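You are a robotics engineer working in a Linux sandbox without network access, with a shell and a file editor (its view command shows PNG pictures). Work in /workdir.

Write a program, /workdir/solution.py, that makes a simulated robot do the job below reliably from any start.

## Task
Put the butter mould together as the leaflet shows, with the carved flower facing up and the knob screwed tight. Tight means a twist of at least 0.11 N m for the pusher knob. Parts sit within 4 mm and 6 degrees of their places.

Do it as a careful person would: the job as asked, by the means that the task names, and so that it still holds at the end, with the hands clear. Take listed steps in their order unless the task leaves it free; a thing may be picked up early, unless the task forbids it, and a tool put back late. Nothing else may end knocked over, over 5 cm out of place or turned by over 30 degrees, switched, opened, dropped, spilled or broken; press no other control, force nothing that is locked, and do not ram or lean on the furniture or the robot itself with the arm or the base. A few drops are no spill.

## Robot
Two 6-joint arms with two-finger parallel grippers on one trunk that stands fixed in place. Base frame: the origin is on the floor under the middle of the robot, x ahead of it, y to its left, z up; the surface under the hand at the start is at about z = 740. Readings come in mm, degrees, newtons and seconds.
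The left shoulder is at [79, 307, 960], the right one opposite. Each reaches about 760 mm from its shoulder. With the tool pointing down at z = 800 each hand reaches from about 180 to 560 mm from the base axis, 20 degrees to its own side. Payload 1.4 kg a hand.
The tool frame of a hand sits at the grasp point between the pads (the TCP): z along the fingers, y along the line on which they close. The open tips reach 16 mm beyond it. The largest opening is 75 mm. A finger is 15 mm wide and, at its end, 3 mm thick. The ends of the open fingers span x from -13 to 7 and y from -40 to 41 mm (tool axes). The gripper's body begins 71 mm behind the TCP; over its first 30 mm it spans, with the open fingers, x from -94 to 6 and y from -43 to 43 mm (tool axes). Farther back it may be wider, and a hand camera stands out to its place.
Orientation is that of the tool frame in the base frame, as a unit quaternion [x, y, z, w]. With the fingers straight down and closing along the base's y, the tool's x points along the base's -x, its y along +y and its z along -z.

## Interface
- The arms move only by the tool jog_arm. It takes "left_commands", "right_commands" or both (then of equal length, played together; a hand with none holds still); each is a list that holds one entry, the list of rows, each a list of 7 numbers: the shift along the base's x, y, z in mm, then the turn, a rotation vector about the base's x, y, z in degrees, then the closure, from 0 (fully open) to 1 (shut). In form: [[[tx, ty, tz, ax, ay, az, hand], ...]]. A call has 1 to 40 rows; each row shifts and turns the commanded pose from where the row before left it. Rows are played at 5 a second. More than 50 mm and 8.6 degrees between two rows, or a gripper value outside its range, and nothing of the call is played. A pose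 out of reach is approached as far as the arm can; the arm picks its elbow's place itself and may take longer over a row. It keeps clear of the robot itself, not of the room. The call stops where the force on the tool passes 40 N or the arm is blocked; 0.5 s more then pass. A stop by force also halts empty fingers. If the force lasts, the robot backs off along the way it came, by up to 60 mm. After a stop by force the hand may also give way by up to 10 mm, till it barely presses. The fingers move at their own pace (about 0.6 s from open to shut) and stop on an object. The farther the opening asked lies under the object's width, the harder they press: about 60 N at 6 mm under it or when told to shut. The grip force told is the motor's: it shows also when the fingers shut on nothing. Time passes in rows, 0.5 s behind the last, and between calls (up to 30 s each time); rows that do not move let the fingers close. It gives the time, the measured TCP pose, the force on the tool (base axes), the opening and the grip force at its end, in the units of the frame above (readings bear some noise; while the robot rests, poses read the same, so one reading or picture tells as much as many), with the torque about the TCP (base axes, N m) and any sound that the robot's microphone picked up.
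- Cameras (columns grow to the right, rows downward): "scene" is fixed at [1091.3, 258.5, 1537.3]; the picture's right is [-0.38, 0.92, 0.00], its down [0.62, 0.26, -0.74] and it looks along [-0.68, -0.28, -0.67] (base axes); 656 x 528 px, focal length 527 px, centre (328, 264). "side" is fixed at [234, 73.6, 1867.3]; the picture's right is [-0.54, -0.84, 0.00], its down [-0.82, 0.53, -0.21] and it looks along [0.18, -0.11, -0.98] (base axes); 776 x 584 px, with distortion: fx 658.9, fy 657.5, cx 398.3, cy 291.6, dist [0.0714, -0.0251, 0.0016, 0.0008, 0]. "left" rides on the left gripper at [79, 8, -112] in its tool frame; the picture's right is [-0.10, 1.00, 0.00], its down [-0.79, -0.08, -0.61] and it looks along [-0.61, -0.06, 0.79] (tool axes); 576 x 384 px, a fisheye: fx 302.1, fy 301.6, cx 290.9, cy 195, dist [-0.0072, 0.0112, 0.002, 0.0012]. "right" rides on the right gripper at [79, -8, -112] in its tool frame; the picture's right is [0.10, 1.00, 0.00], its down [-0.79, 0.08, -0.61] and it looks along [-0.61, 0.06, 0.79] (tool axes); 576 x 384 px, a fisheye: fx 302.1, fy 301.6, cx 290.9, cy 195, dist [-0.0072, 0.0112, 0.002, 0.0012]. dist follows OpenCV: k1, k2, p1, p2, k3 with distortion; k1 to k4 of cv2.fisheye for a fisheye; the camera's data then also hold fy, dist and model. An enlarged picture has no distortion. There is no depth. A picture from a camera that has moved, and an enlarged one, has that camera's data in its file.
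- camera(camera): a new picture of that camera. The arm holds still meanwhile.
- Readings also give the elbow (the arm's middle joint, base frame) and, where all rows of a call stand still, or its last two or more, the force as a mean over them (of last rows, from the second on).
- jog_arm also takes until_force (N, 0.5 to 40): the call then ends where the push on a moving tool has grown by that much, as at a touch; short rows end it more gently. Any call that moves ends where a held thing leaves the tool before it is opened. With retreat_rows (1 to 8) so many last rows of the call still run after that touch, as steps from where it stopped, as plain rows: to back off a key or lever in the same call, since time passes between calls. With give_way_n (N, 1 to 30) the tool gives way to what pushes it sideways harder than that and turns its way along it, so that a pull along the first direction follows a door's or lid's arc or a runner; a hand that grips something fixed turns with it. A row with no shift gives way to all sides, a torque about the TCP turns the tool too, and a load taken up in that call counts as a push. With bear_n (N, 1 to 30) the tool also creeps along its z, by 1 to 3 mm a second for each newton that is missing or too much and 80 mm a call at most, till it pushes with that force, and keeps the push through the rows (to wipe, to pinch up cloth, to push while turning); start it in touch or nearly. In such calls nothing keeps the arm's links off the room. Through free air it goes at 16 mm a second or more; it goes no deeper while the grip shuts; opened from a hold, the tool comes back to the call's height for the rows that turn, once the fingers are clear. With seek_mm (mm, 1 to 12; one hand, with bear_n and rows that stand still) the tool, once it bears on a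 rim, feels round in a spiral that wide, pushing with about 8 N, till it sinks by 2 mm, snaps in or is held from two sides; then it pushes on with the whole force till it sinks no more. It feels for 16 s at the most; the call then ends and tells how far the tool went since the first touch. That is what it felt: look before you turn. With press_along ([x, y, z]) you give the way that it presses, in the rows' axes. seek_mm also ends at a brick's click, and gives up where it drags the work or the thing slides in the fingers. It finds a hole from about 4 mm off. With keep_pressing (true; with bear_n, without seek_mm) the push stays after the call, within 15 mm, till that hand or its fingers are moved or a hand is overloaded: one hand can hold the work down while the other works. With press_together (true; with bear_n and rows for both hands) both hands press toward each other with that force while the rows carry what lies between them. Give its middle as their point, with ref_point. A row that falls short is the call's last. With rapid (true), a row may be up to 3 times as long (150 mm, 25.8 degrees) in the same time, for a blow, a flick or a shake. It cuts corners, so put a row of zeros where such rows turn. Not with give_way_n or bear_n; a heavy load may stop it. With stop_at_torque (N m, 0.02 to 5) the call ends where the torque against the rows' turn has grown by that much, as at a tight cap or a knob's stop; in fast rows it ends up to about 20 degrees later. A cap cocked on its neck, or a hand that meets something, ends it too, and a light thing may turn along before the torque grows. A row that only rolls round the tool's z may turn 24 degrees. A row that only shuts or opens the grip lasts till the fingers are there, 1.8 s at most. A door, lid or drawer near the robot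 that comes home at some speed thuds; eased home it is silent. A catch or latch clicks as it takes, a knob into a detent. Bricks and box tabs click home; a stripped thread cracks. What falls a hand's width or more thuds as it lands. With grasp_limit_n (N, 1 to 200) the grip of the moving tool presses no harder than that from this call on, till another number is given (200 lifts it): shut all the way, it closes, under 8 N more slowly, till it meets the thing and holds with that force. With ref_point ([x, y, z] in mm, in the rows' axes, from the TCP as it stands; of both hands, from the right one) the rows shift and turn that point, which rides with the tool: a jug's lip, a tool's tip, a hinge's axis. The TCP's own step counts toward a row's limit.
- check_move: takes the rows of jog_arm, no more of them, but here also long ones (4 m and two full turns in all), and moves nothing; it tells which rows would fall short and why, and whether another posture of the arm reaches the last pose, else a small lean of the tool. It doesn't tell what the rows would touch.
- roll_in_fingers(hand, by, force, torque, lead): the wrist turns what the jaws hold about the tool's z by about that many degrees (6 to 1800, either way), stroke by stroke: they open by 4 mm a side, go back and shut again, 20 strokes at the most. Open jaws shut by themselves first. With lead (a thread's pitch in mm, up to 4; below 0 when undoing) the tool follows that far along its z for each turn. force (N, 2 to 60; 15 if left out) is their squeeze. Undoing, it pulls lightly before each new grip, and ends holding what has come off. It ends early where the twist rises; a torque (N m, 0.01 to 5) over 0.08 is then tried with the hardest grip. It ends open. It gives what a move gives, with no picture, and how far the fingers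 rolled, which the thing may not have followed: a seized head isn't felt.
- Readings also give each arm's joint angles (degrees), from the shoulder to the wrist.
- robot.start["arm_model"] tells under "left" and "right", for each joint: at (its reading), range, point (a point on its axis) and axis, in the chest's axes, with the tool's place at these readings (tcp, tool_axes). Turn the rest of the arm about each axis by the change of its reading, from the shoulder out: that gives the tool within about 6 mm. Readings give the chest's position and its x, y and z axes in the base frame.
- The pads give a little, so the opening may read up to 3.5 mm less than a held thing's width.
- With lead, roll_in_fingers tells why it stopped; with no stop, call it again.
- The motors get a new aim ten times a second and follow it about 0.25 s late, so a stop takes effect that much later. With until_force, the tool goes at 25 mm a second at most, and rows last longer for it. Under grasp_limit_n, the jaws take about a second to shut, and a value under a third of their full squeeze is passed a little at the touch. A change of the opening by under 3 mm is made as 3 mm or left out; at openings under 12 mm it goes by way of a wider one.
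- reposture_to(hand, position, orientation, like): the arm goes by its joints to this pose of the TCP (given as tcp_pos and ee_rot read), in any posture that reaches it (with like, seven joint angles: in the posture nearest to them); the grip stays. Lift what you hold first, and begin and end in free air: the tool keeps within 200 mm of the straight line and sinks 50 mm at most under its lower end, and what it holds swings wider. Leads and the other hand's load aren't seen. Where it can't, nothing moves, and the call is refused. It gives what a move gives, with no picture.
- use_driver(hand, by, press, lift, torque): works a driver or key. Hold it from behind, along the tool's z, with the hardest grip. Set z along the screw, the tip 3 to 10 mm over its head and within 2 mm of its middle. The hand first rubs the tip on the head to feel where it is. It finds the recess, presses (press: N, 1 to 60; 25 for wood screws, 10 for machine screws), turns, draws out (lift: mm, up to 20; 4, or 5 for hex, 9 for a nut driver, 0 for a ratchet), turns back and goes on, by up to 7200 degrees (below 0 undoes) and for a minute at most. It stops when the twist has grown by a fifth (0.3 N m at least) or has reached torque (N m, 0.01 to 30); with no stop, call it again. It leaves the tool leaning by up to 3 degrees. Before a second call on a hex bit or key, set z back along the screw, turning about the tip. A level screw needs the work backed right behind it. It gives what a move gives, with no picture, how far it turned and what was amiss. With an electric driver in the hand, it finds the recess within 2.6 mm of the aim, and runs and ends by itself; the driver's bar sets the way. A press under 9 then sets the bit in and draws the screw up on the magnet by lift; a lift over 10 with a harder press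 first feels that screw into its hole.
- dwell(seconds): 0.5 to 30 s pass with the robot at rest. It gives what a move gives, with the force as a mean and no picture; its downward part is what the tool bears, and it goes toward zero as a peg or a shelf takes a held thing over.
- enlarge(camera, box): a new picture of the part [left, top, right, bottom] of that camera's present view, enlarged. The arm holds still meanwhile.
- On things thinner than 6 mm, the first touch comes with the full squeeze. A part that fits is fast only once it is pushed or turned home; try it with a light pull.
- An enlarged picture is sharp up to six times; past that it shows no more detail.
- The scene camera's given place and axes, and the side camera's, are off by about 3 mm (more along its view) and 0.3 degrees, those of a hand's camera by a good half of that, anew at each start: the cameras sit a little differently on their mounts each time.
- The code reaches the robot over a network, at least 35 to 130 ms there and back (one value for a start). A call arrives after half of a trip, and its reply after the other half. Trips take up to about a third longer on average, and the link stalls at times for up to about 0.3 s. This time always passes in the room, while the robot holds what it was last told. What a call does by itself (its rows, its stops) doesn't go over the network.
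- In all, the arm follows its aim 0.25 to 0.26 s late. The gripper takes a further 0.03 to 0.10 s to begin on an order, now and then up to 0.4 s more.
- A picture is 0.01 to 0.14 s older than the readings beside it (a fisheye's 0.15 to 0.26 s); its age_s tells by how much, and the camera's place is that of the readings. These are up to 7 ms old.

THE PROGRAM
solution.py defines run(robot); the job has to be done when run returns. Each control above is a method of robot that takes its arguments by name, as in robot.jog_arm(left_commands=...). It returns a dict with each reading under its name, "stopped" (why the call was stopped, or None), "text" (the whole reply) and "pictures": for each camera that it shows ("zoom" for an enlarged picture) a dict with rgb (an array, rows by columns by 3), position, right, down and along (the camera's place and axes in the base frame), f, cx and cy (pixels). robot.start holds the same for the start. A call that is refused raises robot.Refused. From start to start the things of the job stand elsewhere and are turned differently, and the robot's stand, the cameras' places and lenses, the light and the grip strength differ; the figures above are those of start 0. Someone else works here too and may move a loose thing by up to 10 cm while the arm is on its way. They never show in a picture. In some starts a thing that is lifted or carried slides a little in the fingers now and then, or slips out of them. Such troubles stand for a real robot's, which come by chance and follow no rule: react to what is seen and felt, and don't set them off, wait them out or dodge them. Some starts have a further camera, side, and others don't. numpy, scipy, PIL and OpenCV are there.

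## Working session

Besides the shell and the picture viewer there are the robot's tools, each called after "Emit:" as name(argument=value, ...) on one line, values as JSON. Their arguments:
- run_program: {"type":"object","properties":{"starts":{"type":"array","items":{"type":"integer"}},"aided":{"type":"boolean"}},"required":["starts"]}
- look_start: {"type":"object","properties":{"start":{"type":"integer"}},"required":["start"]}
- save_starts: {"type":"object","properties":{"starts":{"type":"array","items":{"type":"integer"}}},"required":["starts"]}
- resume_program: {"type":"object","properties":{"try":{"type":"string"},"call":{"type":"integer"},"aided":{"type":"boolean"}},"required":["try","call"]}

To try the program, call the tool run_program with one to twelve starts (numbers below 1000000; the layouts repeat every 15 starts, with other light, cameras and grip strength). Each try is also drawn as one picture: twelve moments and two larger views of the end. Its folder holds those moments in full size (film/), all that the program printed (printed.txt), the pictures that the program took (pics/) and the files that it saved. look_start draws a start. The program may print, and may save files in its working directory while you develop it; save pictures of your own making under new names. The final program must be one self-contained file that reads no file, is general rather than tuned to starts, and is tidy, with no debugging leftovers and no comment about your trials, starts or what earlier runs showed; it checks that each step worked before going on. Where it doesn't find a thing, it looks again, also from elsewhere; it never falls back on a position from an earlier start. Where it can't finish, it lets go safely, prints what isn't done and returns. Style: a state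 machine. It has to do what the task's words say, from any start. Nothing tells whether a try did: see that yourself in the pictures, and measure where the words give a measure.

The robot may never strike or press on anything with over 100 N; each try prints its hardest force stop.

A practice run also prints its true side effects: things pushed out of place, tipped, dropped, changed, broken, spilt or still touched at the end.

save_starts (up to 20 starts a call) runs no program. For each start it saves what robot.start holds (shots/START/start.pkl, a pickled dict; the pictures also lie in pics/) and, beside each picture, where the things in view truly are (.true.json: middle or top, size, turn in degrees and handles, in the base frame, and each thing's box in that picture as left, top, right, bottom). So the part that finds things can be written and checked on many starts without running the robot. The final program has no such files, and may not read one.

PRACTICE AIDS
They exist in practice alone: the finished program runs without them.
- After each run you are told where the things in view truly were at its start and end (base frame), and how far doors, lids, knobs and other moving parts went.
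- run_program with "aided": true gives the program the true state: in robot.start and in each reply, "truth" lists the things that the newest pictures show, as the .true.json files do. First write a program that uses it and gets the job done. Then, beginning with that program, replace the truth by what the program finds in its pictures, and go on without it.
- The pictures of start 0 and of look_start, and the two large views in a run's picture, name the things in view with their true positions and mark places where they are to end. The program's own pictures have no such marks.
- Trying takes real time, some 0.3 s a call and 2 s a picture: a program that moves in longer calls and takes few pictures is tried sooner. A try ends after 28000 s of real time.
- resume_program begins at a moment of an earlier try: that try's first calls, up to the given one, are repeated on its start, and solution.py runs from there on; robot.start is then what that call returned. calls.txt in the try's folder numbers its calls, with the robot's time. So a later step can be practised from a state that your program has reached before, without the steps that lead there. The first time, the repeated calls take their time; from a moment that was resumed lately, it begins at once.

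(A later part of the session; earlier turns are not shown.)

```bash
cd /workdir; cat src/i_plan.py; cat dev/debug.py dev/build.py
```

```text
# ---------------------------------------------------------------- planning grips and ways

class Grip:
    """A way to hold a part: the tool's pose in the part's frame, and the width between the fingers.

    askew: a turn by which the fingers stand off square as they come down; the part follows as they shut.
    """

    def __init__(self, pose, width, cost, askew=(0, 0, 0), letting=7.0):
        self.pose, self.width, self.cost, self.askew = pose, width, cost, any(askew)
        pad = frame(apply(pose, PAD))
        self.taking = pad @ spin(*askew) @ inv(pad) @ pose
        angle = np.radians(np.linalg.norm(askew))
        self.wide = min(width / np.cos(angle) + 32 * np.tan(angle) + 18, WIDEST)
        self.loose = width + letting


def pinch(yaw, tilt, shift, tip_height):
    """Tool pose over a part, tilted about the line of closing, with the lowest finger corner at a height."""
    T = spin(0, 0, yaw) @ DOWN @ spin(0, tilt, 0)
    lowest = apply(T, [(FINGER_FRONT, 0, 16), (-8, 0, 16)])[:, 2].min()
    pad = apply(T, PAD)
    return frame((shift - pad[0], -pad[1], tip_height - lowest)) @ T


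def grips_of(kind):
    tilts = (0, -10, 10, -20, 20, -28, 28, -35, 35, -42, 42) + (-47, 47) * (kind in (TIE, KNOB))
    if kind in (PUSHER, KNOB):
        width, tip, letting = (22, 32, 7) if kind is PUSHER else (42, 11, 18)
        return [Grip(pinch(yaw, tilt, 0, tip), width, abs(tilt) / 12, letting=letting)
                for yaw in range(0, 360, 15) for tilt in tilts]
    tips, shifts = {PLATE: ((4,), (0, 10, 18, 26, 34)), SIDE: ((30,), (0, 12, 24, 36)),
                    END: ((36, 42), (0, 5, 10, 15)), TIE: ((3,), (0, 8, 16, 28))}[kind]
    grips = [Grip(pinch(yaw, tilt, shift, tip), kind.size[1], abs(tilt) / 20 + abs(shift) / 25 + (tip - tips[0]) / 15)
             for yaw in (0, 180) for tilt in tilts for tip in tips for shift in sorted({*shifts, *(-s for s in shifts)})]
    turns = {TIE: [(0, 0, yaw) for yaw in (-30, -15, 15, 30)], SIDE: [(lean, 0, 0) for lean in (-24, -12, 12, 24)]}
    return grips + [Grip(pinch(yaw, tilt, 0, tips[0]), kind.size[1], abs(tilt) / 20 + 1 + np.linalg.norm(turn) / 12, turn)
                    for yaw in (0, 180) for tilt in tilts for turn in turns.get(kind, ())]


GRIPS = {kind: grips_of(kind) for kind in set(LEAFLET)}


class Move:
    """A part's trip in one grip: to its seat, or to a free spot from where another grip can take it."""

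    def __init__(self, part, arm, grip, goal, seated):
        self.part, self.arm, self.grip, self.goal, self.seated = part, arm, grip, goal, seated
        self.start = part.pose

    def outdated(self):
        """Whether the part lies elsewhere than this move was planned for."""
        change = offset(self.part.pose, self.start)
        return np.linalg.norm(change[:3]) > 20 or np.linalg.norm(change[3:]) > 8 and bool(self.part.kind.period)


class Planner:
    ROOM = 3.0                              # degrees to keep from the joints' limits
    HOVER = 45.0                            # a grip is taken and left by a straight way of this length
    PULL = 60.0                             # the length of a raking stroke
    RESTAGING = 2.5                         # the cost of putting a part down and taking it anew

    def __init__(self, world):
        self.world = world
        self.failures = Counter()           # how often each arm and grip has come to grief

    def obstacles(self, *leaving):
        return [node for node in self.world.things + self.world.fixtures if node not in leaving]

    def reach_cost(self, arm, T, rise):
        """The cost of working at T and up to rise over it; infinite out of reach."""
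        room = min(arm.room(T), arm.room(raised(T, rise)))
        return np.inf if room < self.ROOM else 3 * max(0.0, 1 - room / 18) ** 2

    def crowd_cost(self, part, pose, T, opening):
        """The cost of the hand's nearness to things, at T and on its way up, with the part at this pose."""
        points = apply(T, hand_points(opening))
        if points[:, 2].min() < TABLE + 2 or gap(points, [Node(pose, shape=part.shape)], 3) < 2:
            return np.inf
        others = self.obstacles(part)
        mats = self.world.of_kind(MATS)
        if gap(points, mats, 3) < 1.5:
            return np.inf
        others = [node for node in others if node not in mats]
        least = min(gap(points + (0, 0, rise), others, 12) for rise in (0, 15, 35))
        return np.inf if least < 1.5 else (12 - least) ** 2 / 50

    def cheapest(self, options, crowding):
        """The best of (cost, option) pairs after crowding(option), which is slow to work out, is added."""
        best = (np.inf, None)
        for cost, option in sorted(options, key=lambda pair: pair[0]):
            if cost >= best[0]:
                break
            best = min(best, (cost + crowding(option), option), key=lambda pair: pair[0])
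        return best

    def plan(self, part, seats):
        """The next move that brings a part nearer to one of the seats (poses in the base board's frame), and the cost."""
        world, kind = self.world, part.kind
        known = {}

        def crowd(pose, hold, opening):
            key = (pose.tobytes(), hold.tobytes(), opening)
            if key not in known:
                known[key] = self.crowd_cost(part, pose, pose @ hold, opening)
            return known[key]

        def at_seat(move):
            return crowd(world.base.pose @ move.goal, move.grip.pose, move.grip.loose)

        def at_pick(move):
            turned = apply(part.pose @ move.grip.taking @ inv(move.grip.pose), kind.points)
            if move.grip.askew and gap(turned, self.obstacles(part, *world.of_kind(MATS)), 5) < 4:
                return np.inf
            return crowd(part.pose, move.grip.taking, move.grip.wide)

        holds = [(arm, grip) for arm in world.arms for grip in GRIPS[kind]]
        picks = {(arm, grip): self.reach_cost(arm, part.pose @ grip.taking, self.HOVER) + self.failures[arm, grip]
                 for arm, grip in holds}
        ends = self.endings(part, seats)
        direct = self.cheapest([(cost + picks[m.arm, m.grip], m) for cost, m in ends], lambda m: at_seat(m) + at_pick(m))
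        last_cost, last = self.cheapest([(cost, m) for cost, m in ends if not m.grip.askew], at_seat)
        if last is None or direct[0] < last_cost + self.RESTAGING:
            return direct

        def again(spot, crowded):
            return min(self.reach_cost(last.arm, twin @ last.grip.pose, self.HOVER) +
                       (crowd(twin, last.grip.pose, last.grip.wide) if crowded else 0) for twin in kind.twins(spot))

        firsts = sorted((pair for pair in holds if picks[pair] < np.inf), key=lambda pair: picks[pair] + pair[1].cost)
        firsts = list(islice((pair for pair in firsts if at_pick(Move(part, *pair, None, False)) < np.inf), 12))
        options = []
        for spot_cost, spot in self.spots(part):
            spot_cost += again(spot, False)
            for arm, grip in firsts if spot_cost < np.inf else ():
                cost = spot_cost + 0.5 * grip.cost + picks[arm, grip] + self.reach_cost(arm, spot @ grip.pose, self.HOVER)
                options.append((cost, Move(part, arm, grip, spot, False)))
        cost, move = self.cheapest(options, lambda m: at_pick(m) + crowd(m.goal, m.grip.pose, m.grip.wide) + again(m.goal, True))
        return min(direct, (cost + last_cost + self.RESTAGING, move), key=lambda pair: pair[0])

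    def endings(self, part, seats):
        """All the ways to hold a part in one of the seats, as (cost, move) pairs."""
        kind, found, known = part.kind, [], {}
        goals = [goal for seat in seats for goal in kind.twins(seat)]
        for arm, grip, goal in product(self.world.arms, GRIPS[kind], goals):
            key = (arm, *(goal @ grip.pose).round(2).flat)
            if key not in known:
                known[key] = self.seat_cost(arm, kind, goal, grip.pose)
            found.append((grip.cost + known[key], Move(part, arm, grip, goal, True)))
        return found

    def seat_cost(self, arm, kind, goal, hold):
        """The cost of holding a part in its seat. The knob needs room to be turned there."""
        seat = self.world.base.pose @ goal
        cost = self.reach_cost(arm, seat @ hold, kind.entry + 15)
        if kind is KNOB and cost < np.inf:
            stroke = 10 * len(self.arc(arm, raised(seat, kind.entry), hold, -10))
            return cost / 3 + 500 / stroke if stroke >= 50 and tilt_of(hold @ DOWN) < 36 else np.inf
        return cost

    def arc(self, arm, pose, hold, step):
        """The tool's poses as it turns a thing about the upright, step by step, as far as the arm can go."""
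        poses = (pose @ spin(0, 0, yaw) @ hold for yaw in np.arange(1, 240 // abs(step)) * step)
        return list(takewhile(lambda T: arm.room(T) >= self.ROOM + 2, poses))

    def raking(self, part):
        """A move that hooks a fingertip behind one end of a low part and swings it nearer, and the cost."""
        length, width, height = part.kind.size
        others, itself, options = self.obstacles(part), [Node(np.eye(4), shape=part.shape)], []
        for arm, end in product(self.world.arms, (-1, 1)):
            foot = apply(inv(part.pose), arm.linkage.foot)
            pivot = frame((-0.3 * end * length, 0, 0))
            swung = [part.pose @ pivot @ spin(0, 0, angle * end * np.sign(foot[1])) @ inv(pivot) for angle in (20, 40)]
            blocked = min(gap(apply(raised(pose, 3), part.kind.points), others, 2) for pose in swung) < 1
            spot = vec(0.36 * end * length, -np.sign(foot[1]) * width / 2, height - 7)
            outward = flat(*spot, np.degrees(np.arctan2(*(spot - foot)[1::-1])))
            for tilt, roll in product((20, 30, 38, 44, 48, 52), (0, -45, 45, -90, 90)):
                T = DOWN @ spin(0, -tilt, 0) @ spin(0, 0, roll)
                points = apply(T, hand_points(18))
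                shifts = (outward @ frame((behind, 0, 0) - points[points[:, 2].argmin()]) for behind in range(6, 37, 3))
                for shift in islice((shift for shift in shifts if gap(apply(shift, points), itself, 4) > 3), 1):
                    grip = Grip(shift @ T, 0, tilt / 30 + abs(roll) / 90 + 6 * blocked - end * foot[0] / 100)
                    cost = grip.cost + self.reach_cost(arm, part.pose @ grip.pose, self.HOVER)
                    options.append((cost, Move(part, arm, grip, swung[-1], False)))

        def crowding(move):
            poses = [self.drawn(move.arm, part.pose @ move.grip.pose, pull) for pull in (0, self.PULL / 2, self.PULL)]
            return max(self.crowd_cost(part, T @ inv(move.grip.pose), T, move.grip.wide) for T in poses)

        return self.cheapest(options, crowding)

    def refuge(self, move):
        """A move that puts a held part down on a free spot; None if there is none."""
        part, arm, grip = move.part, move.arm, move.grip
        options = [(cost + self.reach_cost(arm, spot @ grip.pose, self.HOVER), spot) for cost, spot in self.spots(part)]
        spot = self.cheapest(options, lambda spot: self.crowd_cost(part, spot, spot @ grip.pose, grip.wide))[1]
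        return None if spot is None else Move(part, arm, grip, spot, False)

    def spots(self, part):
        """Free places on the bare table near the robot, as (cost, pose) pairs."""
        others = self.obstacles(part)
        found = []
        for x in range(240, 401, 40):
            for y in range(-240, 241, 40):
                for yaw in range(0, 360, 30):
                    pose = flat(x, y, TABLE, yaw)
                    free = gap(apply(pose, part.kind.points[::3]), others, 50)
                    if free > 20:
                        found.append(((50 - free) / 40 + np.hypot(x - 310, y) / 250, pose))
        return sorted(found, key=lambda pair: pair[0])[:120]

    def outlook(self, arm, point):
        """A tool pose high over the table from which the hand's camera sees a point past the fingers."""
        bearing = np.degrees(np.arctan2(*(point - arm.linkage.foot)[1::-1]))
        options = []
        for tilt in (0, 10, 20, 30):
            for distance in (360, 320):
                T = spin(0, 0, bearing) @ DOWN @ spin(0, -tilt, 0)
                T = frame(point - apply(T, arm.camera.node.value[:3, 3] + distance * unit(vec(-0.22, 0, 1)))) @ T
                if T[2, 3] > TABLE + 165:
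                    options.append((tilt / 20 + (360 - distance) / 80 + self.reach_cost(arm, T, 0), T))
        return min(options, key=lambda pair: pair[0])

    def berth(self, arm):
        """Where the idle arm waits: out to its side, and out of the fixed cameras' sight lines if it can be."""
        side = np.sign(arm.linkage.foot[1])
        table = np.array([(x, y, TABLE + 30) for x in range(300, 601, 50) for y in (-500, -400, *range(-300, 101, 50), 250)], float)
        options = []
        for bearing in (72, 55, 38, 90):
            T = flat(*arm.linkage.foot[:2], 1000, side * bearing) @ frame((250, 0, 0)) @ DOWN
            rods = arm.rods(arm.linkage.inverse(T)[0]) + [Rod(apply(T, (0, 0, -30)), apply(T, (-44, 0, -150)), 70.0)]
            hidden = [np.any([rod.blocks(camera.node.pose[:3, 3], table) for rod in rods], axis=0).mean()
                      for camera in self.world.fixed_cameras]
            options.append((np.mean(hidden) + 0.03 * len(options), T))
        return min(options, key=lambda pair: pair[0])[1]

    @staticmethod
    def drawn(arm, T, pull):
        """T drawn in toward the arm's shoulder."""
        return frame(pull * unit(np.r_[arm.linkage.foot[:2] - T[:2, 3], 0])) @ T

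    def aloft(self, arm, T, height):
        """T raised to a height, and drawn in as far as the reach needs it."""
        poses = (self.drawn(arm, raised(T, max(0.0, height - T[2, 3])), pull) for pull in range(0, 200, 10))
        return next((pose for pose in poses if arm.room(pose) >= self.ROOM - 1), None)

    def route(self, arm, goal):
        """Poses, one a row, that lead the hand and its load up, across and down to a goal; None if there are none."""
        start, error = arm.tool.value, offset(arm.tool.value, arm.read)
        points = hand_points(arm.width if arm.load else arm.opening)
        if arm.load:
            points = np.vstack([points, apply(arm.load.value, arm.load.kind.points)])
        other = next(a for a in self.world.arms if a is not arm)
        things = self.obstacles(arm.load)

        def clearance(T):
            placed = apply(T, points)
            return min(gap(placed, things, 25), placed[:, 2].min() - TABLE, gap(placed[::5], [other.tool, other.links], 60) - 25)

        def swing(A, B):
            qa, qb = (arm.linkage.inverse(nudged(T, -error))[0] for T in (A, B))
            count = 2 + int(np.abs(qb - qa).max() / 2.0)
            return [nudged(arm.linkage.forward(q)[0], error) for q in np.linspace(qa, qb, count)]

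        def line(A, B):
            way = offset(B, A)
            return [nudged(A, way * share) for share in np.linspace(0, 1, 2 + int(np.linalg.norm(way[:3]) / 10))]

        ends = clearance(start), clearance(goal)
        lowest = cruise = min(start[2, 3], goal[2, 3])
        if np.linalg.norm(offset(start, goal)[:2]) > 40:
            cruise = max(lowest, TABLE + POST_TOP + 14 + max(-(points @ T[2, :3]).min() for T in (start, goal)))
        for height in np.r_[np.arange(cruise, TABLE + 330, 20), np.arange(cruise - 20, lowest, -20)]:
            up, down = self.aloft(arm, start, height), self.aloft(arm, goal, height)
            if up is None or down is None:
                continue
            path = line(start, up) + swing(up, down) + line(down, goal)
            gone = np.r_[0, np.cumsum([np.linalg.norm(offset(a, b) * (1, 1, 1, 2, 2, 2)) for a, b in zip(path, path[1:])])]
            needs = np.minimum(18, np.minimum(min(ends[0], 4) - 2 + gone / 6, min(ends[1], 4) - 2 + (gone[-1] - gone) / 6))
            if all(clearance(path[k]) >= needs[k] for k in np.argsort(np.abs(gone - gone[-1] / 2))):
                return self.paced(path, 30.0 if arm.load else 42.0)
        return None

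    @staticmethod
    def paced(path, pace):
        """Poses along a path, one a row, with a soft start and stop."""
        steps = [offset(b, a) for a, b in zip(path, path[1:])]
        rows = np.r_[0, np.cumsum([max(np.linalg.norm(s[:3]) / pace, np.linalg.norm(s[3:]) / 7.5, 1e-6) for s in steps])]
        count = int(np.ceil(rows[-1])) + 2
        speeds = np.minimum(1, np.minimum(np.arange(count) + 0.7, count - np.arange(count) - 0.6) / 2)
        poses = []
        for mark in np.cumsum(speeds) / speeds.sum() * rows[-1]:
            k = min(np.searchsorted(rows, mark), len(steps)) - 1
            poses.append(nudged(path[k], steps[k] * (mark - rows[k]) / (rows[k + 1] - rows[k])))
        return poses
import pickle,time,os
np.set_printoptions(precision=1,suppress=True,linewidth=200)
NAMES={'butter mould base':BASE,'carved flower plate':PLATE,'grooved side board':SIDE,'end board':END,'tie bar':TIE,'butter pusher':PUSHER,'pusher knob':KNOB,'mould parts board':MATS,'mould fittings board':MATS}
def true_pose(t):
    k=NAMES[t['name']]
    T=flat(t['centre'][0],t['centre'][1],t['centre'][2]-t['size'][2]/2,t['yaw']+(90 if k in(END,TIE) else 0))
    if k is MATS: T[2,3]=740
    return T
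LOGF=open('log.txt','w')
def log(*a): print(*a,file=LOGF,flush=True)
class Rec:
    def __init__(s,robot):
        s.robot=robot; s.Refused=robot.Refused; s.start=robot.start; s.n=0; s.f=open('calls.pkl','wb'); s.truth={}; s.t0=time.time(); s.keep('start',{},s.start)
    def keep(s,name,kw,r):
        pickle.dump((name,kw,r),s.f); s.f.flush()
        if 'truth' in r: s.last_truth=r['truth']
    def __getattr__(s,name):
        def call(**kw):
            s.n+=1
            r=getattr(s.robot,name)(**kw); s.keep(name,kw,r)
            if name not in('enlarge','camera'):
                h=kw.get('hand') or ('left' if 'left_commands' in kw else 'right')
                rows=kw.get(h+'_commands',[[]])[0]
                extra=[l for l in r['text'].split('\n') if not l.startswith(('clock','left','right','chest'))]
                log('   #%d %s %s %d rows %s'%(s.n,name,h[0],len(rows),np.sum(rows,0)[:6] if rows else ''),{k:v for k,v in kw.items() if 'commands' not in k} or '','t',r.get('clock'),'p',r.get(h+'_tcp_pos'),'F',r.get(h+'_force'),'w',r.get(h+'_width'),r.get(h+'_finger_force'),r['stopped'] or '',' '.join(extra)[:400])
            return r
        return call
def overlay(view,nodes):
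    im=np.clip(view.rgb[...,::-1]*1.2,0,255).astype(np.uint8).copy()
    for t in traces_of(view,nodes):
        for uv,h in zip(t.uv,t.hits()):
            cv2.circle(im,tuple(np.round(uv*16).astype(int)),14,(0,255,0) if h>0.35 else (255,0,255),-1,cv2.LINE_AA,4)
    return im
def p6(T): return np.r_[T[:3,3],turn_of(T[:3,:3])]
def truth_of(w,thing):
    ts=[t for t in getattr(w.robot,'last_truth',[]) if NAMES.get(t['name']) is thing.kind]
    if not ts: return None
    mid=apply(thing.pose,(0,0,thing.kind.size[2]/2))
    return min(ts,key=lambda t:np.linalg.norm(mid-t['centre']))
def terr(w,thing):
    t=truth_of(w,thing)
    if t is None: return ''
    mid=apply(thing.pose,(0,0,thing.kind.size[2]/2))
    return 'err%s y%.0f t%.0f/%.0f'%(mid-t['centre'],wrap(yaw_of(thing.pose)-yaw_of(true_pose(t)),thing.kind.period or 1e-3),tilt_of(thing.pose),t['tilt'])
_lock=World.lock; QUIET=[0]
def lock(self,views,root,*a,**k):
    before=root.value; t0=time.time()
    s,n=_lock(self,views,root,*a,**k)
    if QUIET[0] or not views: return s,n
    cams=[[c.name for c in self.fixed_cameras+[a.camera for a in self.arms] if c.node is v.camera][0] for v in views]
    log('     @%d %-11s %-6s'%(views[-1].n,'+'.join(c[:2] for c in cams),root.kind.name[:6]),'none' if s is None else '%.2f/%d'%(s,n),'d',offset(root.value,before),terr(self,root),'%.1fs'%(time.time()-t0))
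    os.makedirs('ov',exist_ok=True)
    for view,cam in zip(views,cams):
        view.drawn=list(dict.fromkeys(getattr(view,'drawn',[])+self.family(root)))
        cv2.imwrite('ov/%03d_%s.jpg'%(view.n,cam),overlay(view,view.drawn),[cv2.IMWRITE_JPEG_QUALITY,88])
    return s,n
World.lock=lock
_view=Camera.view
def view(self,points):
    v=_view(self,points)
    if v: v.n=self.robot.n
    return v
Camera.view=view
_attempt=Finder.attempt
def attempt(self,thing,*a):
    thing.merit=m=_attempt(self,thing,*a); return m
Finder.attempt=attempt
_search=Finder.search
def search(self,sweeps):
    QUIET[0]=1; before=self.world.missing; _search(self,sweeps); QUIET[0]=0
    log('  FOUND',[(t.kind.name[:5],round(getattr(t,'merit',0),2),t.pose[:3,3].round().tolist()) for t in before if t.found],'missing',[t.kind.name for t in self.world.missing])
Finder.search=search
_misfit=Job.misfit
def misfit(self):
    m=_misfit(self); w=self.world; a,b=truth_of(w,self.move.part),truth_of(w,w.base); ex=''
    if a and b:
        k=self.move.part.kind; B=true_pose(b)
        if abs(wrap(yaw_of(B)-yaw_of(w.base.pose)))>90: B=B@spin(0,0,180)
        ex='true %s'%(apply(inv(self.move.goal)@inv(B),a['centre'])-(0,0,k.size[2]/2))
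    log('  misfit',np.array(m),p6(inv(self.move.goal)@inv(w.base.pose)@self.move.part.pose),ex); return m
Job.misfit=misfit
def gdesc(g): return 'yaw%.0f tilt%.0f sh%.0f z%.0f skew%.0f'%(yaw_of(g.pose),np.degrees(np.arcsin(g.pose[2,0])),apply(g.pose,(-1,0,6))[0],g.pose[2,3],offset(g.taking,g.pose)[3:].sum())
def registry():
    G=globals(); reg={('c',k):v for k,v in G.items() if isinstance(v,type) and v.__module__==Job.__module__}
    for k in (BASE,PLATE,SIDE,END,TIE,PUSHER,KNOB,MATS):
        reg['k',k.name]=k; reg['s',k.name]=k.shape
        for i,g in enumerate(GRIPS.get(k,[])): reg['g',k.name,i]=g
    reg['p']=PALM
    for k,v in FINGERS.items(): reg['f',k]=v
    return reg
def snapshot(job,name):
    robot=job.world.robot; ids={id(v):k for k,v in registry().items()}; ids[id(robot)]='robot'; ids[id(job.finder)]='finder'
    for k,v in robot.start['pictures'].items(): ids[id(v)]=('pic',k)
    for a in job.world.arms: a.reply=None
    class P(pickle.Pickler):
        def persistent_id(s,o): return ids.get(id(o))
    os.makedirs('snaps',exist_ok=True)
    with open('snaps/%03d_%s.pkl'%(robot.n,name),'wb') as f: P(f).dump(job)
def unsnap(path,robot):
    reg=registry(); reg['robot']=robot; reg['finder']=None
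    for k,v in robot.start['pictures'].items(): reg['pic',k]=v
    class U(pickle.Unpickler):
        def persistent_load(s,k): return reg[k]
    job=U(open(path,'rb')).load(); job.finder=Finder(job.world); return job
def traced(name):
    f=getattr(Job,name)
    def g(self):
        m=self.move; robot=self.world.robot
        log('== %s fitted=%d n=%d real=%d'%(name,len(self.fitted),robot.n,time.time()-robot.t0),(m.part.kind.name,m.arm.name,gdesc(m.grip),'seat' if m.seated else 'spot',np.r_[m.goal[:2,3],yaw_of(m.goal)]) if m and name=='approach' else '')
        snapshot(self,name)
        if len(self.fitted)>=STOP[0] or time.time()-robot.t0>STOP[1]: print('dev stop'); return None
        try: return f(self)
        except Mishap:
            import traceback; log('MISHAP',[(fr.name,fr.lineno) for fr in traceback.extract_tb(__import__('sys').exc_info()[2])][1:]); raise
    g.__name__=name; setattr(Job,name,g)
STOP=[99,4000]; RESUME=None
_src=open('/workdir/src/j_job.py').read()
for _n in __import__('re').findall(r'def (\w+)\(self\)',_src[_src.index('# ---- the states'):]): traced(_n)
def run(robot):
    rec=Rec(robot)
    if RESUME:
        import glob
        path=glob.glob('/workdir/runs/%s/snaps/%s*'%RESUME)[0]; first=pickle.load(open(path.split('/snaps')[0]+'/calls.pkl','rb'))
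        rec.start=first[2]; rec.f.seek(0); rec.f.truncate(); rec.keep(*first); rec.n=int(RESUME[1][:3])
        job=unsnap(path,rec); job.run(getattr(job,os.path.basename(path)[4:-4]))
    else:
        job=Job(rec); job.run(job.survey)
# python3 dev/build.py [tail files...]  -> solution.py
import glob,sys
s=''.join(open(f).read() for f in sorted(glob.glob('/workdir/src/*.py')))
for f in sys.argv[1:]: s+='\n\n'+open(f).read()
open('/workdir/solution.py','w').write(s)
compile(s,'solution.py','exec')
```

```bash
cd /workdir; cat dev/plancheck.py; cat dev/brief.py; cat src/e_search.py
```

```text
exec(open('/workdir/dev/mock.py').read())
for n in map(int,sys.argv[1:]):
    w=mock_world(n); P=Planner(w); print('--- layout',n,w.base.pose[:2,3],round(yaw_of(w.base.pose)))
    free={k:list(k.seats) for k in LEAFLET}
    for kind in LEAFLET:
        part=[t for t in w.of_kind(kind) if t.parent is None][0]
        for leg in range(3):
            t0=time.time(); c,m=P.plan(part,free[kind]); dt=time.time()-t0
            if m is None and kind in(TIE,PLATE): c,m=P.raking(part); print('RAKE',c,part.pose[:3,3],m and (m.grip.pose[:3,3],m.arm.linkage.inverse(part.pose@m.grip.pose),tilt_of(m.grip.pose@DOWN)))
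            if m is None: print(kind.name,'NO PLAN',part.pose[:3,3],round(dt,1)); goal=free[kind][0]; break
            goal=m.goal; T=(w.base.pose@goal if m.seated else goal)
            print('%-12s %-5s %s -> %s %s  crowd %.1f %.1f  %.1fs'%(kind.name,m.arm.name,gdesc(m.grip)+' sk%d'%offset(m.grip.taking,m.grip.pose)[3:].sum().round(),'seat' if m.seated else 'spot',np.r_[goal[:2,3],yaw_of(goal)].round(),P.crowd_cost(part,part.pose,part.pose@m.grip.taking,m.grip.wide),P.crowd_cost(part,T,T@m.grip.pose,m.grip.loose),dt))
            if m.seated: break
            part.value=goal
        w.install(part,goal)
        free[kind]=[s for s in free[kind] if np.linalg.norm(s[:3,3]-goal[:3,3])>1]
# compact course of the runs: python3 dev/brief.py 017
import sys,glob,re
for d in sorted(glob.glob('/workdir/runs/%s*'%sys.argv[1])):
    out=[]; low=0
    for l in open(d+'/log.txt'):
        m=re.match(r'== (\w+) fitted=(\d+) n=(\d+) real=\d+ ?(.*)',l)
        if m:
            s,f,n,x=m.groups()
            if s=='approach':
                p=re.findall(r"'([^']*)'",x); out.append('\n  [%s] %s %s %s %s:'%(n,p[0][:5],p[1][0],p[2],p[3]))
            elif s=='screw' and out[-1].startswith('screw'): out[-1]='screw*%d'%(int(out[-1][6:] or 1)+1)
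            elif s not in('choose','descend','grasp','lift','release','inspect'): out.append(s if s=='screw' else '%s@%s'%(s,n))
        elif l.startswith('MISHAP'): out.append('MISHAP:'+re.findall(r"'(\w+)'",l)[0])
        elif 'FOUND' in l: out.append('found(%s)miss%s'%(','.join(re.findall(r"\('([\w ]+)', np",l)) if l.count('np.')<5 else 'many',l.split('missing')[1].strip()))
        elif 'stopped in' in l and 'torque' not in l: out.append('STOP#'+l.split()[0][1:])
        elif re.search(r'thud|crack|click|left the|slid',l): out.append('SOUND#'+l.split()[0][1:])
    print('##',d.split('/')[-1],' '.join(out).replace(' sh0','').replace(' skew0',''))


# ---------------------------------------------------------------- searching the table

class Figure:
    """What a thing, with all that is fitted on it, shows from any side. members: (kind, pose) pairs."""

    def __init__(self, members):
        self.members, self._aspects = members, {}
        self.corners = np.vstack([apply(pose, kind.corners) for kind, pose in members])

    def _shown(self, eye, points):
        return ~np.any([solid.blocks(apply(inv(pose), eye), apply(inv(pose), points))
                        for kind, pose in self.members for solid in kind.shape.solids], axis=0)

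    def aspect(self, eye):
        """A few edge points (place, tangent, weight) and surface points (place, colour) seen from about this side."""
        key = tuple(np.round(unit(eye) * 6).astype(int))
        if key not in self._aspects:
            eye, edges, skin = unit(eye) * 900, [], []
            for kind, pose in self.members:
                places, tangents, weights, probes = kind.shape.contour(apply(inv(pose), eye))
                rows = np.c_[apply(pose, places), tangents @ pose[:3, :3].T, weights]
                edges.append(rows[self._shown(eye, apply(pose, probes))])
                points = apply(pose, kind.shape.skin[:, :3] + 0.5 * kind.shape.skin[:, 3:])
                skin.append(np.c_[points, np.full(len(points), kind.colour)][self._shown(eye, points)])
            edges, skin = np.vstack(edges), np.vstack(skin)
            self._aspects[key] = edges[::1 + len(edges) // 110], skin[::1 + len(skin) // 30]
        return self._aspects[key]


class Sweep:
    """A search of one view for shapes on a stretch of the table. quarry: for each kind, its figure and how it lies."""

    CELL, RISE, TILE, RIM = 3.0, 4.0, 40, 76            # mm, mm, cells, cells
    FLOOR = TABLE + MAT[2] / 2
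    HEIGHTS = np.arange(0, 105, RISE)

    def __init__(self, view, low, high, quarry):
        self.view, self.camera_pose, self.low = view, view.camera.pose, np.asarray(low, float)
        self.counts = np.ceil((high - self.low) / self.CELL).astype(int)
        self.tiles = np.ceil(self.counts / self.TILE).astype(int)
        windows = np.lib.stride_tricks.sliding_window_view(self._volume(), (self.TILE,) * 2, axis=(2, 3))
        self.leads = {kind: self._leads(windows, *looks, kind.period) for kind, looks in quarry.items()}

    def _volume(self):
        """The view's edges and colours, laid out over the table at many heights."""
        view = self.view
        ticks = [lo + self.CELL * np.arange(-self.RIM, n * self.TILE + self.RIM) for lo, n in zip(self.low, self.tiles)]
        grid = np.stack(np.meshgrid(*ticks, [self.FLOOR], indexing='ij'), -1)[:, :, 0]
        cell = int(np.clip(round(2.2 * view.f / view.project(grid.mean((0, 1)))[1]), 1, 8))
        edges = view.layers(cell)
        maps = [*np.clip(edges - 0.6 * edges.mean(0), 0, 1), *cv2.split(view.colours[::cell, ::cell])]
        maps = [(255 * layer).astype(np.uint8) for layer in maps]
        volume = np.empty((len(self.HEIGHTS), len(maps), *grid.shape[:2]), np.uint8)
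        for level, height in zip(volume, self.HEIGHTS):
            uv = (view.project(grid + height * UP)[0] / cell).astype(np.float32)
            level[:] = [cv2.remap(layer, uv, None, cv2.INTER_LINEAR, borderValue=50) for layer in maps]
        return volume

    def covers(self, place):
        return (np.abs(place - self.low - self.counts * self.CELL / 2) < self.counts * self.CELL / 2).all()

    def _mean(self, windows, places, layers, weights, tile):
        cells = np.round(places[:, :2] / self.CELL).astype(int) + self.RIM + self.TILE * tile
        levels = np.clip(np.round(places[:, 2] / self.RISE).astype(int), 0, len(windows) - 1)
        return np.tensordot((weights / weights.sum() / 255).astype(np.float32), windows[(levels, layers, *cells.T)], 1)

    def _leads(self, windows, figure, rest, period, count=14):
        """The likeliest places of a figure that lies as rest says, turned about the upright: (score, pose)."""
        view, eye = self.view, self.camera_pose[:3, 3]
        radius = np.linalg.norm(apply(rest, figure.corners)[:, :2], axis=1).max()
        yaws = np.linspace(0, period, max(1, round(np.radians(period) * radius / 8)), endpoint=False)
        best = np.zeros((2, *(self.tiles * self.TILE)))
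        for tile in map(np.array, np.ndindex(*self.tiles)):
            centre = np.r_[self.low + (tile + 0.5) * self.TILE * self.CELL, self.FLOOR]
            if not view.inside(view.project(centre)[0], -view.size.min() / 3):
                continue
            patch = best[(slice(None), *(slice(k * self.TILE, (k + 1) * self.TILE) for k in tile))]
            for yaw in yaws:
                T = spin(0, 0, yaw) @ rest
                edges, skin = figure.aspect(apply(inv(T), eye - centre))
                ends = apply(T, [edges[:, :3], edges[:, :3] + edges[:, 3:6]])
                along = np.diff(view.project(ends + centre)[0], axis=0)[0]
                layers = np.round(np.arctan2(-along[:, 0], along[:, 1]) * view.BINS / np.pi).astype(int) % view.BINS
                tints = view.BINS + skin[:, 3].astype(int)
                colour = self._mean(windows, apply(T, skin[:, :3]), tints, np.ones(len(skin)), tile)
                score = self._mean(windows, ends[0], layers, edges[:, 6], tile) * (0.5 + 0.5 * colour)
                patch[1][score > patch[0]] = yaw
                np.maximum(patch[0], score, out=patch[0])
        scores, found = best[0, :self.counts[0], :self.counts[1]], []
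        for _ in range(count):
            i, j = np.unravel_index(scores.argmax(), scores.shape)
            found.append((scores[i, j], flat(*(self.low + self.CELL * vec(i, j)), self.FLOOR, best[1, i, j]) @ rest))
            scores[max(i - 5, 0):i + 6, max(j - 5, 0):j + 6] = 0
        return found
```

```bash
cd /workdir; cat src/e_fit.py
```

```text
# ---------------------------------------------------------------- estimating poses from pictures

class Numbers:
    """Plain unknown numbers."""

    def __init__(self, count):
        self.value = np.zeros(count)

    @staticmethod
    def moved(value, step):
        return value + step


class Node:
    """An unknown pose in its parent's frame (the base frame if there is none), with or without a shape."""

    moved = staticmethod(nudged)

    def __init__(self, value, parent=None, shape=None):
        self.value, self.parent, self.shape = value, parent, shape

    @property
    def pose(self):
        return self.parent.pose @ self.value if self.parent else self.value

    def lineage(self):
        return [self] + (self.parent.lineage() if self.parent else [])

    def leverage(self, points, directions):
        """How far points of this node move along the directions for each of its six steps."""
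        axes = self.parent.pose[:3, :3] if self.parent else np.eye(3)
        return np.c_[directions @ axes, np.radians(np.cross(points - self.pose[:3, 3], directions)) @ axes]


class Belief:
    """All unknowns with their joint covariance: an extended Kalman filter. Doubts are standard deviations."""

    def __init__(self):
        self.unknowns, self.cov = [], np.zeros((0, 0))

    def add(self, unknown, doubt):
        unknown.slot = slice(len(self.cov), len(self.cov) + len(doubt))
        self.unknowns.append(unknown)
        self.cov = np.pad(self.cov, (0, len(doubt)))
        self.loosen(unknown, doubt)
        return unknown

    def loosen(self, unknown, doubt):
        """Add a doubt for each of its numbers, or a matrix of doubts: one column for each way it may have moved."""
        ways = doubt if np.ndim(doubt) == 2 else np.diag(doubt)
        self.cov[unknown.slot, unknown.slot] += ways @ ways.T

    def derive(self, unknown, doubt, terms=()):
        """From now on this unknown's error is a sum of (other unknown, matrix) terms, plus fresh doubt."""
        F = np.zeros((len(doubt), len(self.cov)))
        for other, matrix in terms:
            F[:, other.slot] += matrix
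        rows = F @ self.cov
        self.cov[unknown.slot], self.cov[:, unknown.slot] = rows, rows.T
        self.cov[unknown.slot, unknown.slot] = rows @ F.T
        self.loosen(unknown, doubt)

    def doubt(self, unknown):
        return np.sqrt(np.diag(self.cov)[unknown.slot])

    def save(self):
        return [unknown.value for unknown in self.unknowns], self.cov.copy()

    def restore(self, saved):
        for unknown, value in zip(self.unknowns, saved[0]):
            unknown.value = value
        self.cov = saved[1].copy()

    def shift(self, saved, steps):
        """Set all unknowns to their saved values, moved by the steps."""
        for unknown, value in zip(self.unknowns, saved[0]):
            if steps[unknown.slot].any():
                unknown.value = unknown.moved(value, steps[unknown.slot])


def sample(image, uv):
    """Bilinear samples of an image at an array of pixel places."""
    grid = uv.astype(np.float32).reshape(len(uv), -1, 2)
    values = cv2.remap(image, grid, None, cv2.INTER_LINEAR, borderMode=cv2.BORDER_REPLICATE)
    return values.reshape(uv.shape[:-1] + image.shape[2:])


def hidden(eye, points, nodes):
    """Which of the points the nodes hide from the eye."""
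    mask = np.zeros(len(points), bool)
    for node in nodes if len(points) else ():
        back = inv(node.pose)
        own_eye, own_points = apply(back, eye), apply(back, points)
        for solid in node.shape.solids:
            mask |= solid.blocks(own_eye, own_points)
    return mask


class View:
    """A picture without distortion, the node of the camera that took it, and what may hide things in it."""

    BINS = 12

    def __init__(self, picture, camera):
        self.rgb = np.ascontiguousarray(picture['rgb'][..., :3]).astype(np.float32)
        self.f, self.centre = picture['f'], vec(picture['cx'], picture['cy']) - 0.5
        self.size = vec(self.rgb.shape[1], self.rgb.shape[0])
        self.camera, self.covers = camera, []
        self._tensors, self._layers = {}, {}

    def project(self, points):
        x = apply(inv(self.camera.pose), points)
        depth = np.maximum(x[..., 2:], 1.0)
        return x[..., :2] / depth * self.f + self.centre, depth[..., 0]

    def inside(self, uv, margin=3):
        return ((uv > margin) & (uv < self.size - 1 - margin)).all(-1)

    def hidden(self, points, owner):
        return hidden(self.camera.pose[:3, 3], points, {owner, *self.covers})

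    @cached_property
    def colours(self):
        """For each pixel, how well it suits light wood, dark wood and a mat (0 to 1), by its redness."""
        logs = np.log(cv2.GaussianBlur(self.rgb, (0, 0), 1.0) + 4)
        redness = logs[..., 0] - logs[..., 1]
        redness -= np.clip(np.percentile(redness[::4, ::4], 65), 0.15, 0.42)
        return np.dstack([np.interp(redness, *ramp) for ramp in (
            ((-0.24, -0.15, 0.12, 0.22), (0, 1, 1, 0)), ((-0.15, 0, 0.12), (0, 0.4, 1)), ((-0.22, -0.12), (1, 0)))])

    def tensor(self, blur):
        """Colour structure tensor (xx, xy, yy), and the local brightness."""
        if blur not in self._tensors:
            smooth = cv2.GaussianBlur(self.rgb, (0, 0), blur)
            gx, gy = (cv2.Sobel(smooth, cv2.CV_32F, *order, scale=1 / 8) for order in ((1, 0), (0, 1)))
            light = cv2.GaussianBlur(smooth.mean(2), (0, 0), 2 * blur)
            self._tensors[blur] = cv2.merge([(gx * gx).sum(2), (gx * gy).sum(2), (gy * gy).sum(2), light])
        return self._tensors[blur]

    def strength(self, uv, normals, blur):
        """Edge strength across the normals at these places (points x places x 2); about 1 at a faint edge."""
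        xx, xy, yy, light = np.moveaxis(sample(self.tensor(blur), uv), -1, 0)
        nx, ny = normals[:, :1], normals[:, 1:]
        across = np.maximum(xx * nx * nx + 2 * xy * nx * ny + yy * ny * ny, 0)
        along = np.maximum(xx + yy - across, 0)
        return np.maximum(np.sqrt(across) - np.sqrt(along), 0) * np.hypot(blur, 1.2) / (1.2 + 0.035 * light)

    def layers(self, cell):
        """For each direction of edge, a coarse map (a cell is so many pixels) of where there is one."""
        if cell not in self._layers:
            xx, xy, yy, light = cv2.split(self.tensor(1.0))
            size = np.sqrt(np.sqrt((xx - yy) ** 2 + 4 * xy ** 2)) * np.hypot(1.0, 1.2) / (1.2 + 0.035 * light)
            merit, heading = size ** 2 / (size ** 2 + 1.5), np.arctan2(2 * xy, xx - yy)
            maps = []
            for k in range(self.BINS):
                layer = merit * np.maximum(np.cos(heading - np.float32(2 * np.pi * k / self.BINS)), 0) ** 4
                layer = cv2.dilate(layer.astype(np.float32), np.ones((cell + 1, cell + 1), np.uint8))
                maps.append(cv2.GaussianBlur(layer[::cell, ::cell], (0, 0), 0.6))
            self._layers[cell] = np.array(maps)
        return self._layers[cell]


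class Trace:
    """The visible edge points of one node in one view."""

    def __init__(self, view, node):
        self.view, self.node = view, node
        T = node.pose
        places, tangents, weights, probes = node.shape.contour(apply(inv(T), view.camera.pose[:3, 3]))
        uv, depth = view.project(apply(T, places))
        ok = view.inside(uv) & (depth > 20)
        ok[ok] = ~view.hidden(apply(T, probes[ok]), node)
        self.places, self.weights, self.uv = places[ok], weights[ok], uv[ok]
        self.share = self.weights.sum() / weights.sum()
        along = unit(view.project(apply(T, (places + 0.2 * tangents)[ok]))[0] - self.uv)
        self.normals = np.c_[along[:, 1], -along[:, 0]]
        self.scale = view.f / depth[ok]     # pixels per mm

    def __len__(self):
        return len(self.places)

    def scan(self, reach, blur):
        """List the edges in the picture within reach pixels of each point."""
        step = max(0.5, blur / 2)
        offsets = np.arange(-np.ceil(reach / step) - 1, np.ceil(reach / step) + 2) * step
        line = self.uv[:, None] + offsets[:, None] * self.normals[:, None]
        aside = np.c_[-self.normals[:, 1], self.normals[:, 0]] * np.clip(0.4 * self.scale, 0.5, 2.0)[:, None]
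        s = sum(self.view.strength(line + k * aside[:, None], self.normals, blur) for k in (-1, 0, 1)) / 3
        left, mid, right = s[:, :-2], s[:, 1:-1], s[:, 2:]
        peak = (mid > left) & (mid >= right)
        bend = np.where(peak, left + right - 2 * mid, -1.0)
        self.found = offsets[1:-1] + step * np.where(peak, 0.5 * (left - right) / np.minimum(bend, -1e-9), 0)
        self.merit = np.where(peak, mid ** 2 / (mid ** 2 + 1.0), 0) * (mid > 0.4)

    def moved(self):
        """How many pixels each point has moved across its edge since the trace was made."""
        return ((self.view.project(apply(self.node.pose, self.places))[0] - self.uv) * self.normals).sum(1)

    def match(self, spread):
        """Each point's distance to its likeliest edge in pixels, and the weight that this deserves."""
        gaps = self.found - self.moved()[:, None]
        odds = self.merit * np.exp(-0.5 * (gaps / spread) ** 2)
        rows, best = np.arange(len(gaps)), odds.argmax(1)
        noise = 4.0 * (0.25 ** 2 + (0.12 * self.scale) ** 2 + (0.3 * spread) ** 2)
        return gaps[rows, best], odds[rows, best] / (odds.sum(1) + 0.25) * self.weights / noise

    def slopes(self, count):
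        """Pixels across the edge for a step of each of the belief's count numbers."""
        points = apply(self.node.pose, self.places)
        camera = self.view.camera.pose
        x = apply(inv(camera), points)
        pull = np.c_[self.normals, -(self.normals * x[:, :2]).sum(1) / x[:, 2]] * (self.view.f / x[:, 2:])
        pull = pull @ camera[:3, :3].T
        own, seer = set(self.node.lineage()), set(self.view.camera.lineage())
        J = np.zeros((len(self), count))
        for node in own ^ seer:
            J[:, node.slot] = node.leverage(points, pull) * (1 if node in own else -1)
        return J

    def hits(self):
        """For each point, how well it lies on an edge of the picture (0 to 1)."""
        slack = np.maximum(1.0, 0.3 * self.scale)[:, None]
        self.scan(3 * slack.max(), 1.0)
        return (self.merit * np.exp(-0.5 * (self.found / slack) ** 2)).max(1)


def traces_of(view, nodes):
    return [trace for trace in (Trace(view, node) for node in nodes) if len(trace) >= 4]


def balanced(traces):
    """The traces' weights, raised for edges of a rare direction: a board's short ends count like its long sides."""
    normals, weights = (np.concatenate([getattr(trace, name) for trace in traces]) for name in ('normals', 'weights'))
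    spread = normals.T @ (normals * weights[:, None]) / weights.sum() + 0.1 * np.eye(2)
    weights = weights * (np.linalg.solve(spread, normals.T).T * normals).sum(1)
    return weights / weights.sum()


def support(traces):
    """The share of the edge points that lie on edges of the picture."""
    return balanced(traces) @ np.concatenate([trace.hits() for trace in traces]) if traces else 0.0


def warp_slopes(trace, middle):
    """Pixels across the edge for a shift (two), a twist and a zoom about the middle."""
    arms, normals = trace.uv - middle, trace.normals
    return np.c_[normals, arms[:, 0] * normals[:, 1] - arms[:, 1] * normals[:, 0], (arms * normals).sum(1)]


def seek(belief, traces):
    """Slide, twist and zoom the traces over their picture as far as the belief allows.

    Returns the best few matches, each as a list of pairs: a trace, and the pixels to go across its edges.
    """
    if not traces:
        return []
    view = traces[0].view
    uv, normals = (np.concatenate([getattr(trace, name) for trace in traces]) for name in ('uv', 'normals'))
    middle = uv.mean(0)
    radius = np.linalg.norm(uv - middle, axis=1).max()
    warps = [warp_slopes(trace, middle) for trace in traces]
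    B = np.vstack(warps) / (1, 1, radius, radius)
    gain = np.linalg.solve(B.T @ B + np.eye(4), B.T) @ np.vstack([t.slopes(len(belief.cov)) for t in traces])
    spans = 3 * np.sqrt(np.einsum('ij,jk,ik->i', gain, belief.cov, gain))
    reach = min(spans[:2].max(), 260)
    if spans.max() < 2.5 * np.median(traces[0].scale):
        return []
    cell = max(2, int(np.ceil(reach / 22)))
    cells = int(np.ceil(reach / cell))
    pad = 2 * cells + 4
    layers = np.pad(view.layers(cell), ((0, 0), (pad, pad), (pad, pad)))
    windows = np.lib.stride_tricks.sliding_window_view(layers, (2 * cells + 1,) * 2, axis=(1, 2))
    every = max(1, len(uv) // 200)
    arms, weights = (uv - middle)[::every], balanced(traces)[::every]
    headings = np.arctan2(normals[::every, 1], normals[::every, 0])
    twists, zooms = (np.linspace(-1, 1, 2 * n + 1) * (n > 0) * min(span / radius, most)
                     for span, most in zip(spans[2:], (0.4, 0.15)) for n in [min(4, round(span / (2.5 * cell)))])
    matches = []
    for twist in twists:
        kinds = np.round((headings + twist) * view.BINS / np.pi).astype(int) % view.BINS
        for zoom in zooms:
            places = middle + arms @ np.array([[1 + zoom, twist], [-twist, 1 + zoom]])
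            corner = np.clip(np.round(places / cell).astype(int) + pad - cells, 0, np.array(windows.shape[2:0:-1]) - 1)
            scores = np.tensordot(weights, windows[kinds, corner[:, 1], corner[:, 0]], 1)
            for _ in range(3):
                row, column = np.unravel_index(scores.argmax(), scores.shape)
                matches.append((scores[row, column], vec((column - cells) * cell, (row - cells) * cell, twist, zoom)))
                scores[max(row - 2, 0):row + 3, max(column - 2, 0):column + 3] = 0
    matches.sort(key=lambda match: -match[0])
    best = []
    for score, warp in matches:
        if score > 0.8 * matches[0][0] and all(np.linalg.norm((warp - other)[:2]) > 2.5 * cell for other in best):
            best.append(warp)
    return [[(trace, slopes @ warp) for trace, slopes in zip(traces, warps)] for warp in best[:3]]


def fit(belief, views, nodes, hint=(), reaches=(2.5, 1.2, 0.6)):
    """Update the belief so that the nodes' edges lie on the pictures'. hint: matches of seek to start from.

    reaches: how many mm to search in each round. Returns the surprise: the update's size in doubts.
    """
    prior = belief.save()
    P, steps = prior[1], np.zeros(len(belief.cov))
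    pull, used, H = np.zeros(0), np.zeros(0, int), np.zeros((0, 0))

    def advance(traces, matches):
        J = np.vstack([trace.slopes(len(P)) for trace in traces])
        gaps, weights = (np.concatenate(column) for column in zip(*matches))
        used = np.flatnonzero(J.any(0))
        J = J[:, used]
        H = J.T @ (J * weights[:, None])
        pull = np.linalg.solve(np.eye(len(used)) + H @ P[np.ix_(used, used)], J.T @ (gaps * weights) + H @ steps[used])
        steps[:] = P[:, used] @ pull
        belief.shift(prior, steps)
        return pull, used, H

    for _ in range(2 if hint else 0):
        advance([t for t, _ in hint], [(goal - t.moved(), t.weights / (4 * t.scale) ** 2) for t, goal in hint])
    for reach in reaches:
        traces = [trace for view in views for trace in traces_of(view, nodes)]
        if not traces:
            break
        spreads = [max(0.9, reach * np.median(trace.scale)) for trace in traces]
        for trace, spread in zip(traces, spreads):
            trace.scan(2.5 * spread, 1.0 if spread < 5 else 2.0)
        for narrowing in (1.0, 0.85, 0.7):
            pull, used, H = advance(traces, [t.match(spread * narrowing) for t, spread in zip(traces, spreads)])
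    cov = P - P[:, used] @ np.linalg.solve(np.eye(len(used)) + H @ P[np.ix_(used, used)], H) @ P[used]
    belief.cov = (cov + cov.T) / 2
    return float(np.sqrt(max(pull @ steps[used], 0)))
```

```bash
cd /workdir; (python3 dev/plancheck.py 0 1 2 3 4 5 6 7 > tmp/pc_a.txt 2>&1 &) ; python3 dev/plancheck.py 8 9 10 11 12 13 14 > tmp/pc_b.txt 2>&1; sleep 20; grep -hE "layout|NO PLAN|RAKE|spot|Error" tmp/pc_a.txt tmp/pc_b.txt; awk '{print $NF}' tmp/pc_a.txt tmp/pc_b.txt | grep s$ | sort -n | tail -5
```

```text
--- layout 0 [426. -87.] -133
side board   left  yaw 180 tilt -0 sh   0 z 46 sk0 -> spot [280.  40. -90.]  crowd 0.0 0.0  0.9s
side board   left  yaw  -0 tilt-10 sh   0 z 47 sk0 -> spot [280.  40.  90.]  crowd 0.0 0.0  0.7s
--- layout 1 [ 358. -139.] 1
side board   left  yaw  -0 tilt 20 sh   0 z 48 sk0 -> spot [280.  80.  90.]  crowd 0.0 0.0  1.2s
RAKE 1.1768825763663964 [ 638. -344.  749.] (array([-28.29, -13.37,  23.92]), (array([-7.12, 59.63, 68.54, 13.84, 90.61,  0.78]), np.float64(28.904698134632838)), np.float64(38.00000000000003))
tie bar      right yaw  92 tilt-38 sh -28 z 24 sk0 -> spot [ 620. -333.   40.]  crowd 0.0 0.0  1.0s
--- layout 2 [ 395. -126.] 13
side board   left  yaw 180 tilt-35 sh   0 z 47 sk0 -> spot [320.  40. -60.]  crowd 0.0 0.0  1.4s
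--- layout 3 [ 401. -139.] -152
side board   left  yaw 180 tilt-10 sh   0 z 47 sk0 -> spot [280.  80.  60.]  crowd 0.0 0.0  1.0s
side board   left  yaw  -0 tilt-35 sh   0 z 47 sk0 -> spot [320.  40. 120.]  crowd 0.0 0.0  1.3s
RAKE 1.6157499512255455 [ 668. -101.  740.] (array([ 26.82, -24.69,  27.  ]), (array([16.33, 72.88, 49.62, 19.62, 86.77, 85.86]), np.float64(12.528867769684268)), np.float64(38.00000000000003))
tie bar      right yaw -12 tilt -0 sh  25 z 27 sk0 -> spot [ 655. -118.  164.]  crowd 0.0 0.0  1.7s
--- layout 4 [ 371. -178.] -178
--- layout 5 [ 393. -108.] -154
side board   left  yaw 180 tilt-20 sh   0 z 47 sk0 -> spot [320.   0.   0.]  crowd 0.0 0.0  1.0s
--- layout 6 [489. -97.] -130
side board   left  yaw  -0 tilt-20 sh   0 z 47 sk0 -> spot [320.   0. 180.]  crowd 0.0 0.0  0.9s
side board   left  yaw 180 tilt-20 sh   0 z 47 sk0 -> spot [320.   0.   0.]  crowd 0.0 0.0  0.8s
tie bar      right yaw  -0 tilt-35 sh   0 z 20 sk0 -> spot [ 320.    0. -120.]  crowd 0.0 0.0  2.1s
knob         right yaw 120 tilt-42 sh   0 z 28 sk0 -> spot [320.   0. 120.]  crowd 0.0 0.0  1.9s
--- layout 7 [ 395. -190.] 118
--- layout 8 [ 335. -204.] 15
side board   left  yaw  -0 tilt -0 sh   0 z 46 sk0 -> spot [280.   0.  90.]  crowd 0.0 0.0  0.9s
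side board   left  yaw 180 tilt -0 sh   0 z 46 sk24 -> spot [280.   0. -90.]  crowd 0.0 0.0  1.0s
--- layout 9 [ 366. -194.] 144
--- layout 10 [ 351. -179.] 89
knob         right yaw-120 tilt-47 sh   0 z 27 sk0 -> spot [240.   0.  30.]  crowd 0.0 0.0  3.6s
--- layout 11 [ 311. -142.] 4
side board   left  yaw  -0 tilt 28 sh   0 z 48 sk0 -> spot [280.  80.  90.]  crowd 0.0 0.0  1.2s
--- layout 12 [ 334. -175.] -28
side board   left  yaw  -0 tilt-28 sh   0 z 47 sk0 -> spot [280.  80.  90.]  crowd 0.0 0.0  0.7s
tie bar      right yaw 180 tilt-47 sh   0 z 19 sk30 -> spot [280.  80. 120.]  crowd 0.2 0.0  1.2s
--- layout 13 [ 307. -181.] 12
side board   left  yaw  -0 tilt -0 sh   0 z 46 sk0 -> spot [280.  40.  90.]  crowd 0.0 0.0  1.0s
side board   left  yaw  -0 tilt 28 sh   0 z 48 sk0 -> spot [ 280.    0. -120.]  crowd 0.0 0.0  1.0s
--- layout 14 [415. -98.] -150
flower plate left  yaw  -0 tilt -0 sh   0 z 20 sk0 -> spot [320.   0.  30.]  crowd 0.0 0.0  2.1s
side board   left  yaw  -0 tilt-35 sh   0 z 47 sk0 -> spot [280.   0.  60.]  crowd 0.0 0.0  0.7s
RAKE 1.7159211673194419 [ 718. -330.  749.] (array([40.23, 22.83, 27.44]), (array([ -3.12,  72.98,  51.27,   3.78,  92.2 , -43.28]), np.float64(13.700138480793754)), np.float64(52.000000000000014))
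tie bar      right yaw -29 tilt-34 sh  39 z 27 sk0 -> spot [ 699. -320. -139.]  crowd 0.0 0.0  1.0s
tie bar      right yaw  -0 tilt-47 sh  28 z 19 sk0 -> spot [240.   0. -90.]  crowd 0.0 0.0  1.6s
3.3s
3.4s
3.5s
3.6s
5.2s
```

```bash
cd /workdir; sed -i 's/STOP=\[99,4000\]/STOP=[99,7000]/' dev/debug.py; python3 dev/build.py dev/debug.py; df -h /workdir | tail -1; du -sh runs
```

```text
/dev/vda        252G  6.4G   75G   8% /
4.8G	runs
```

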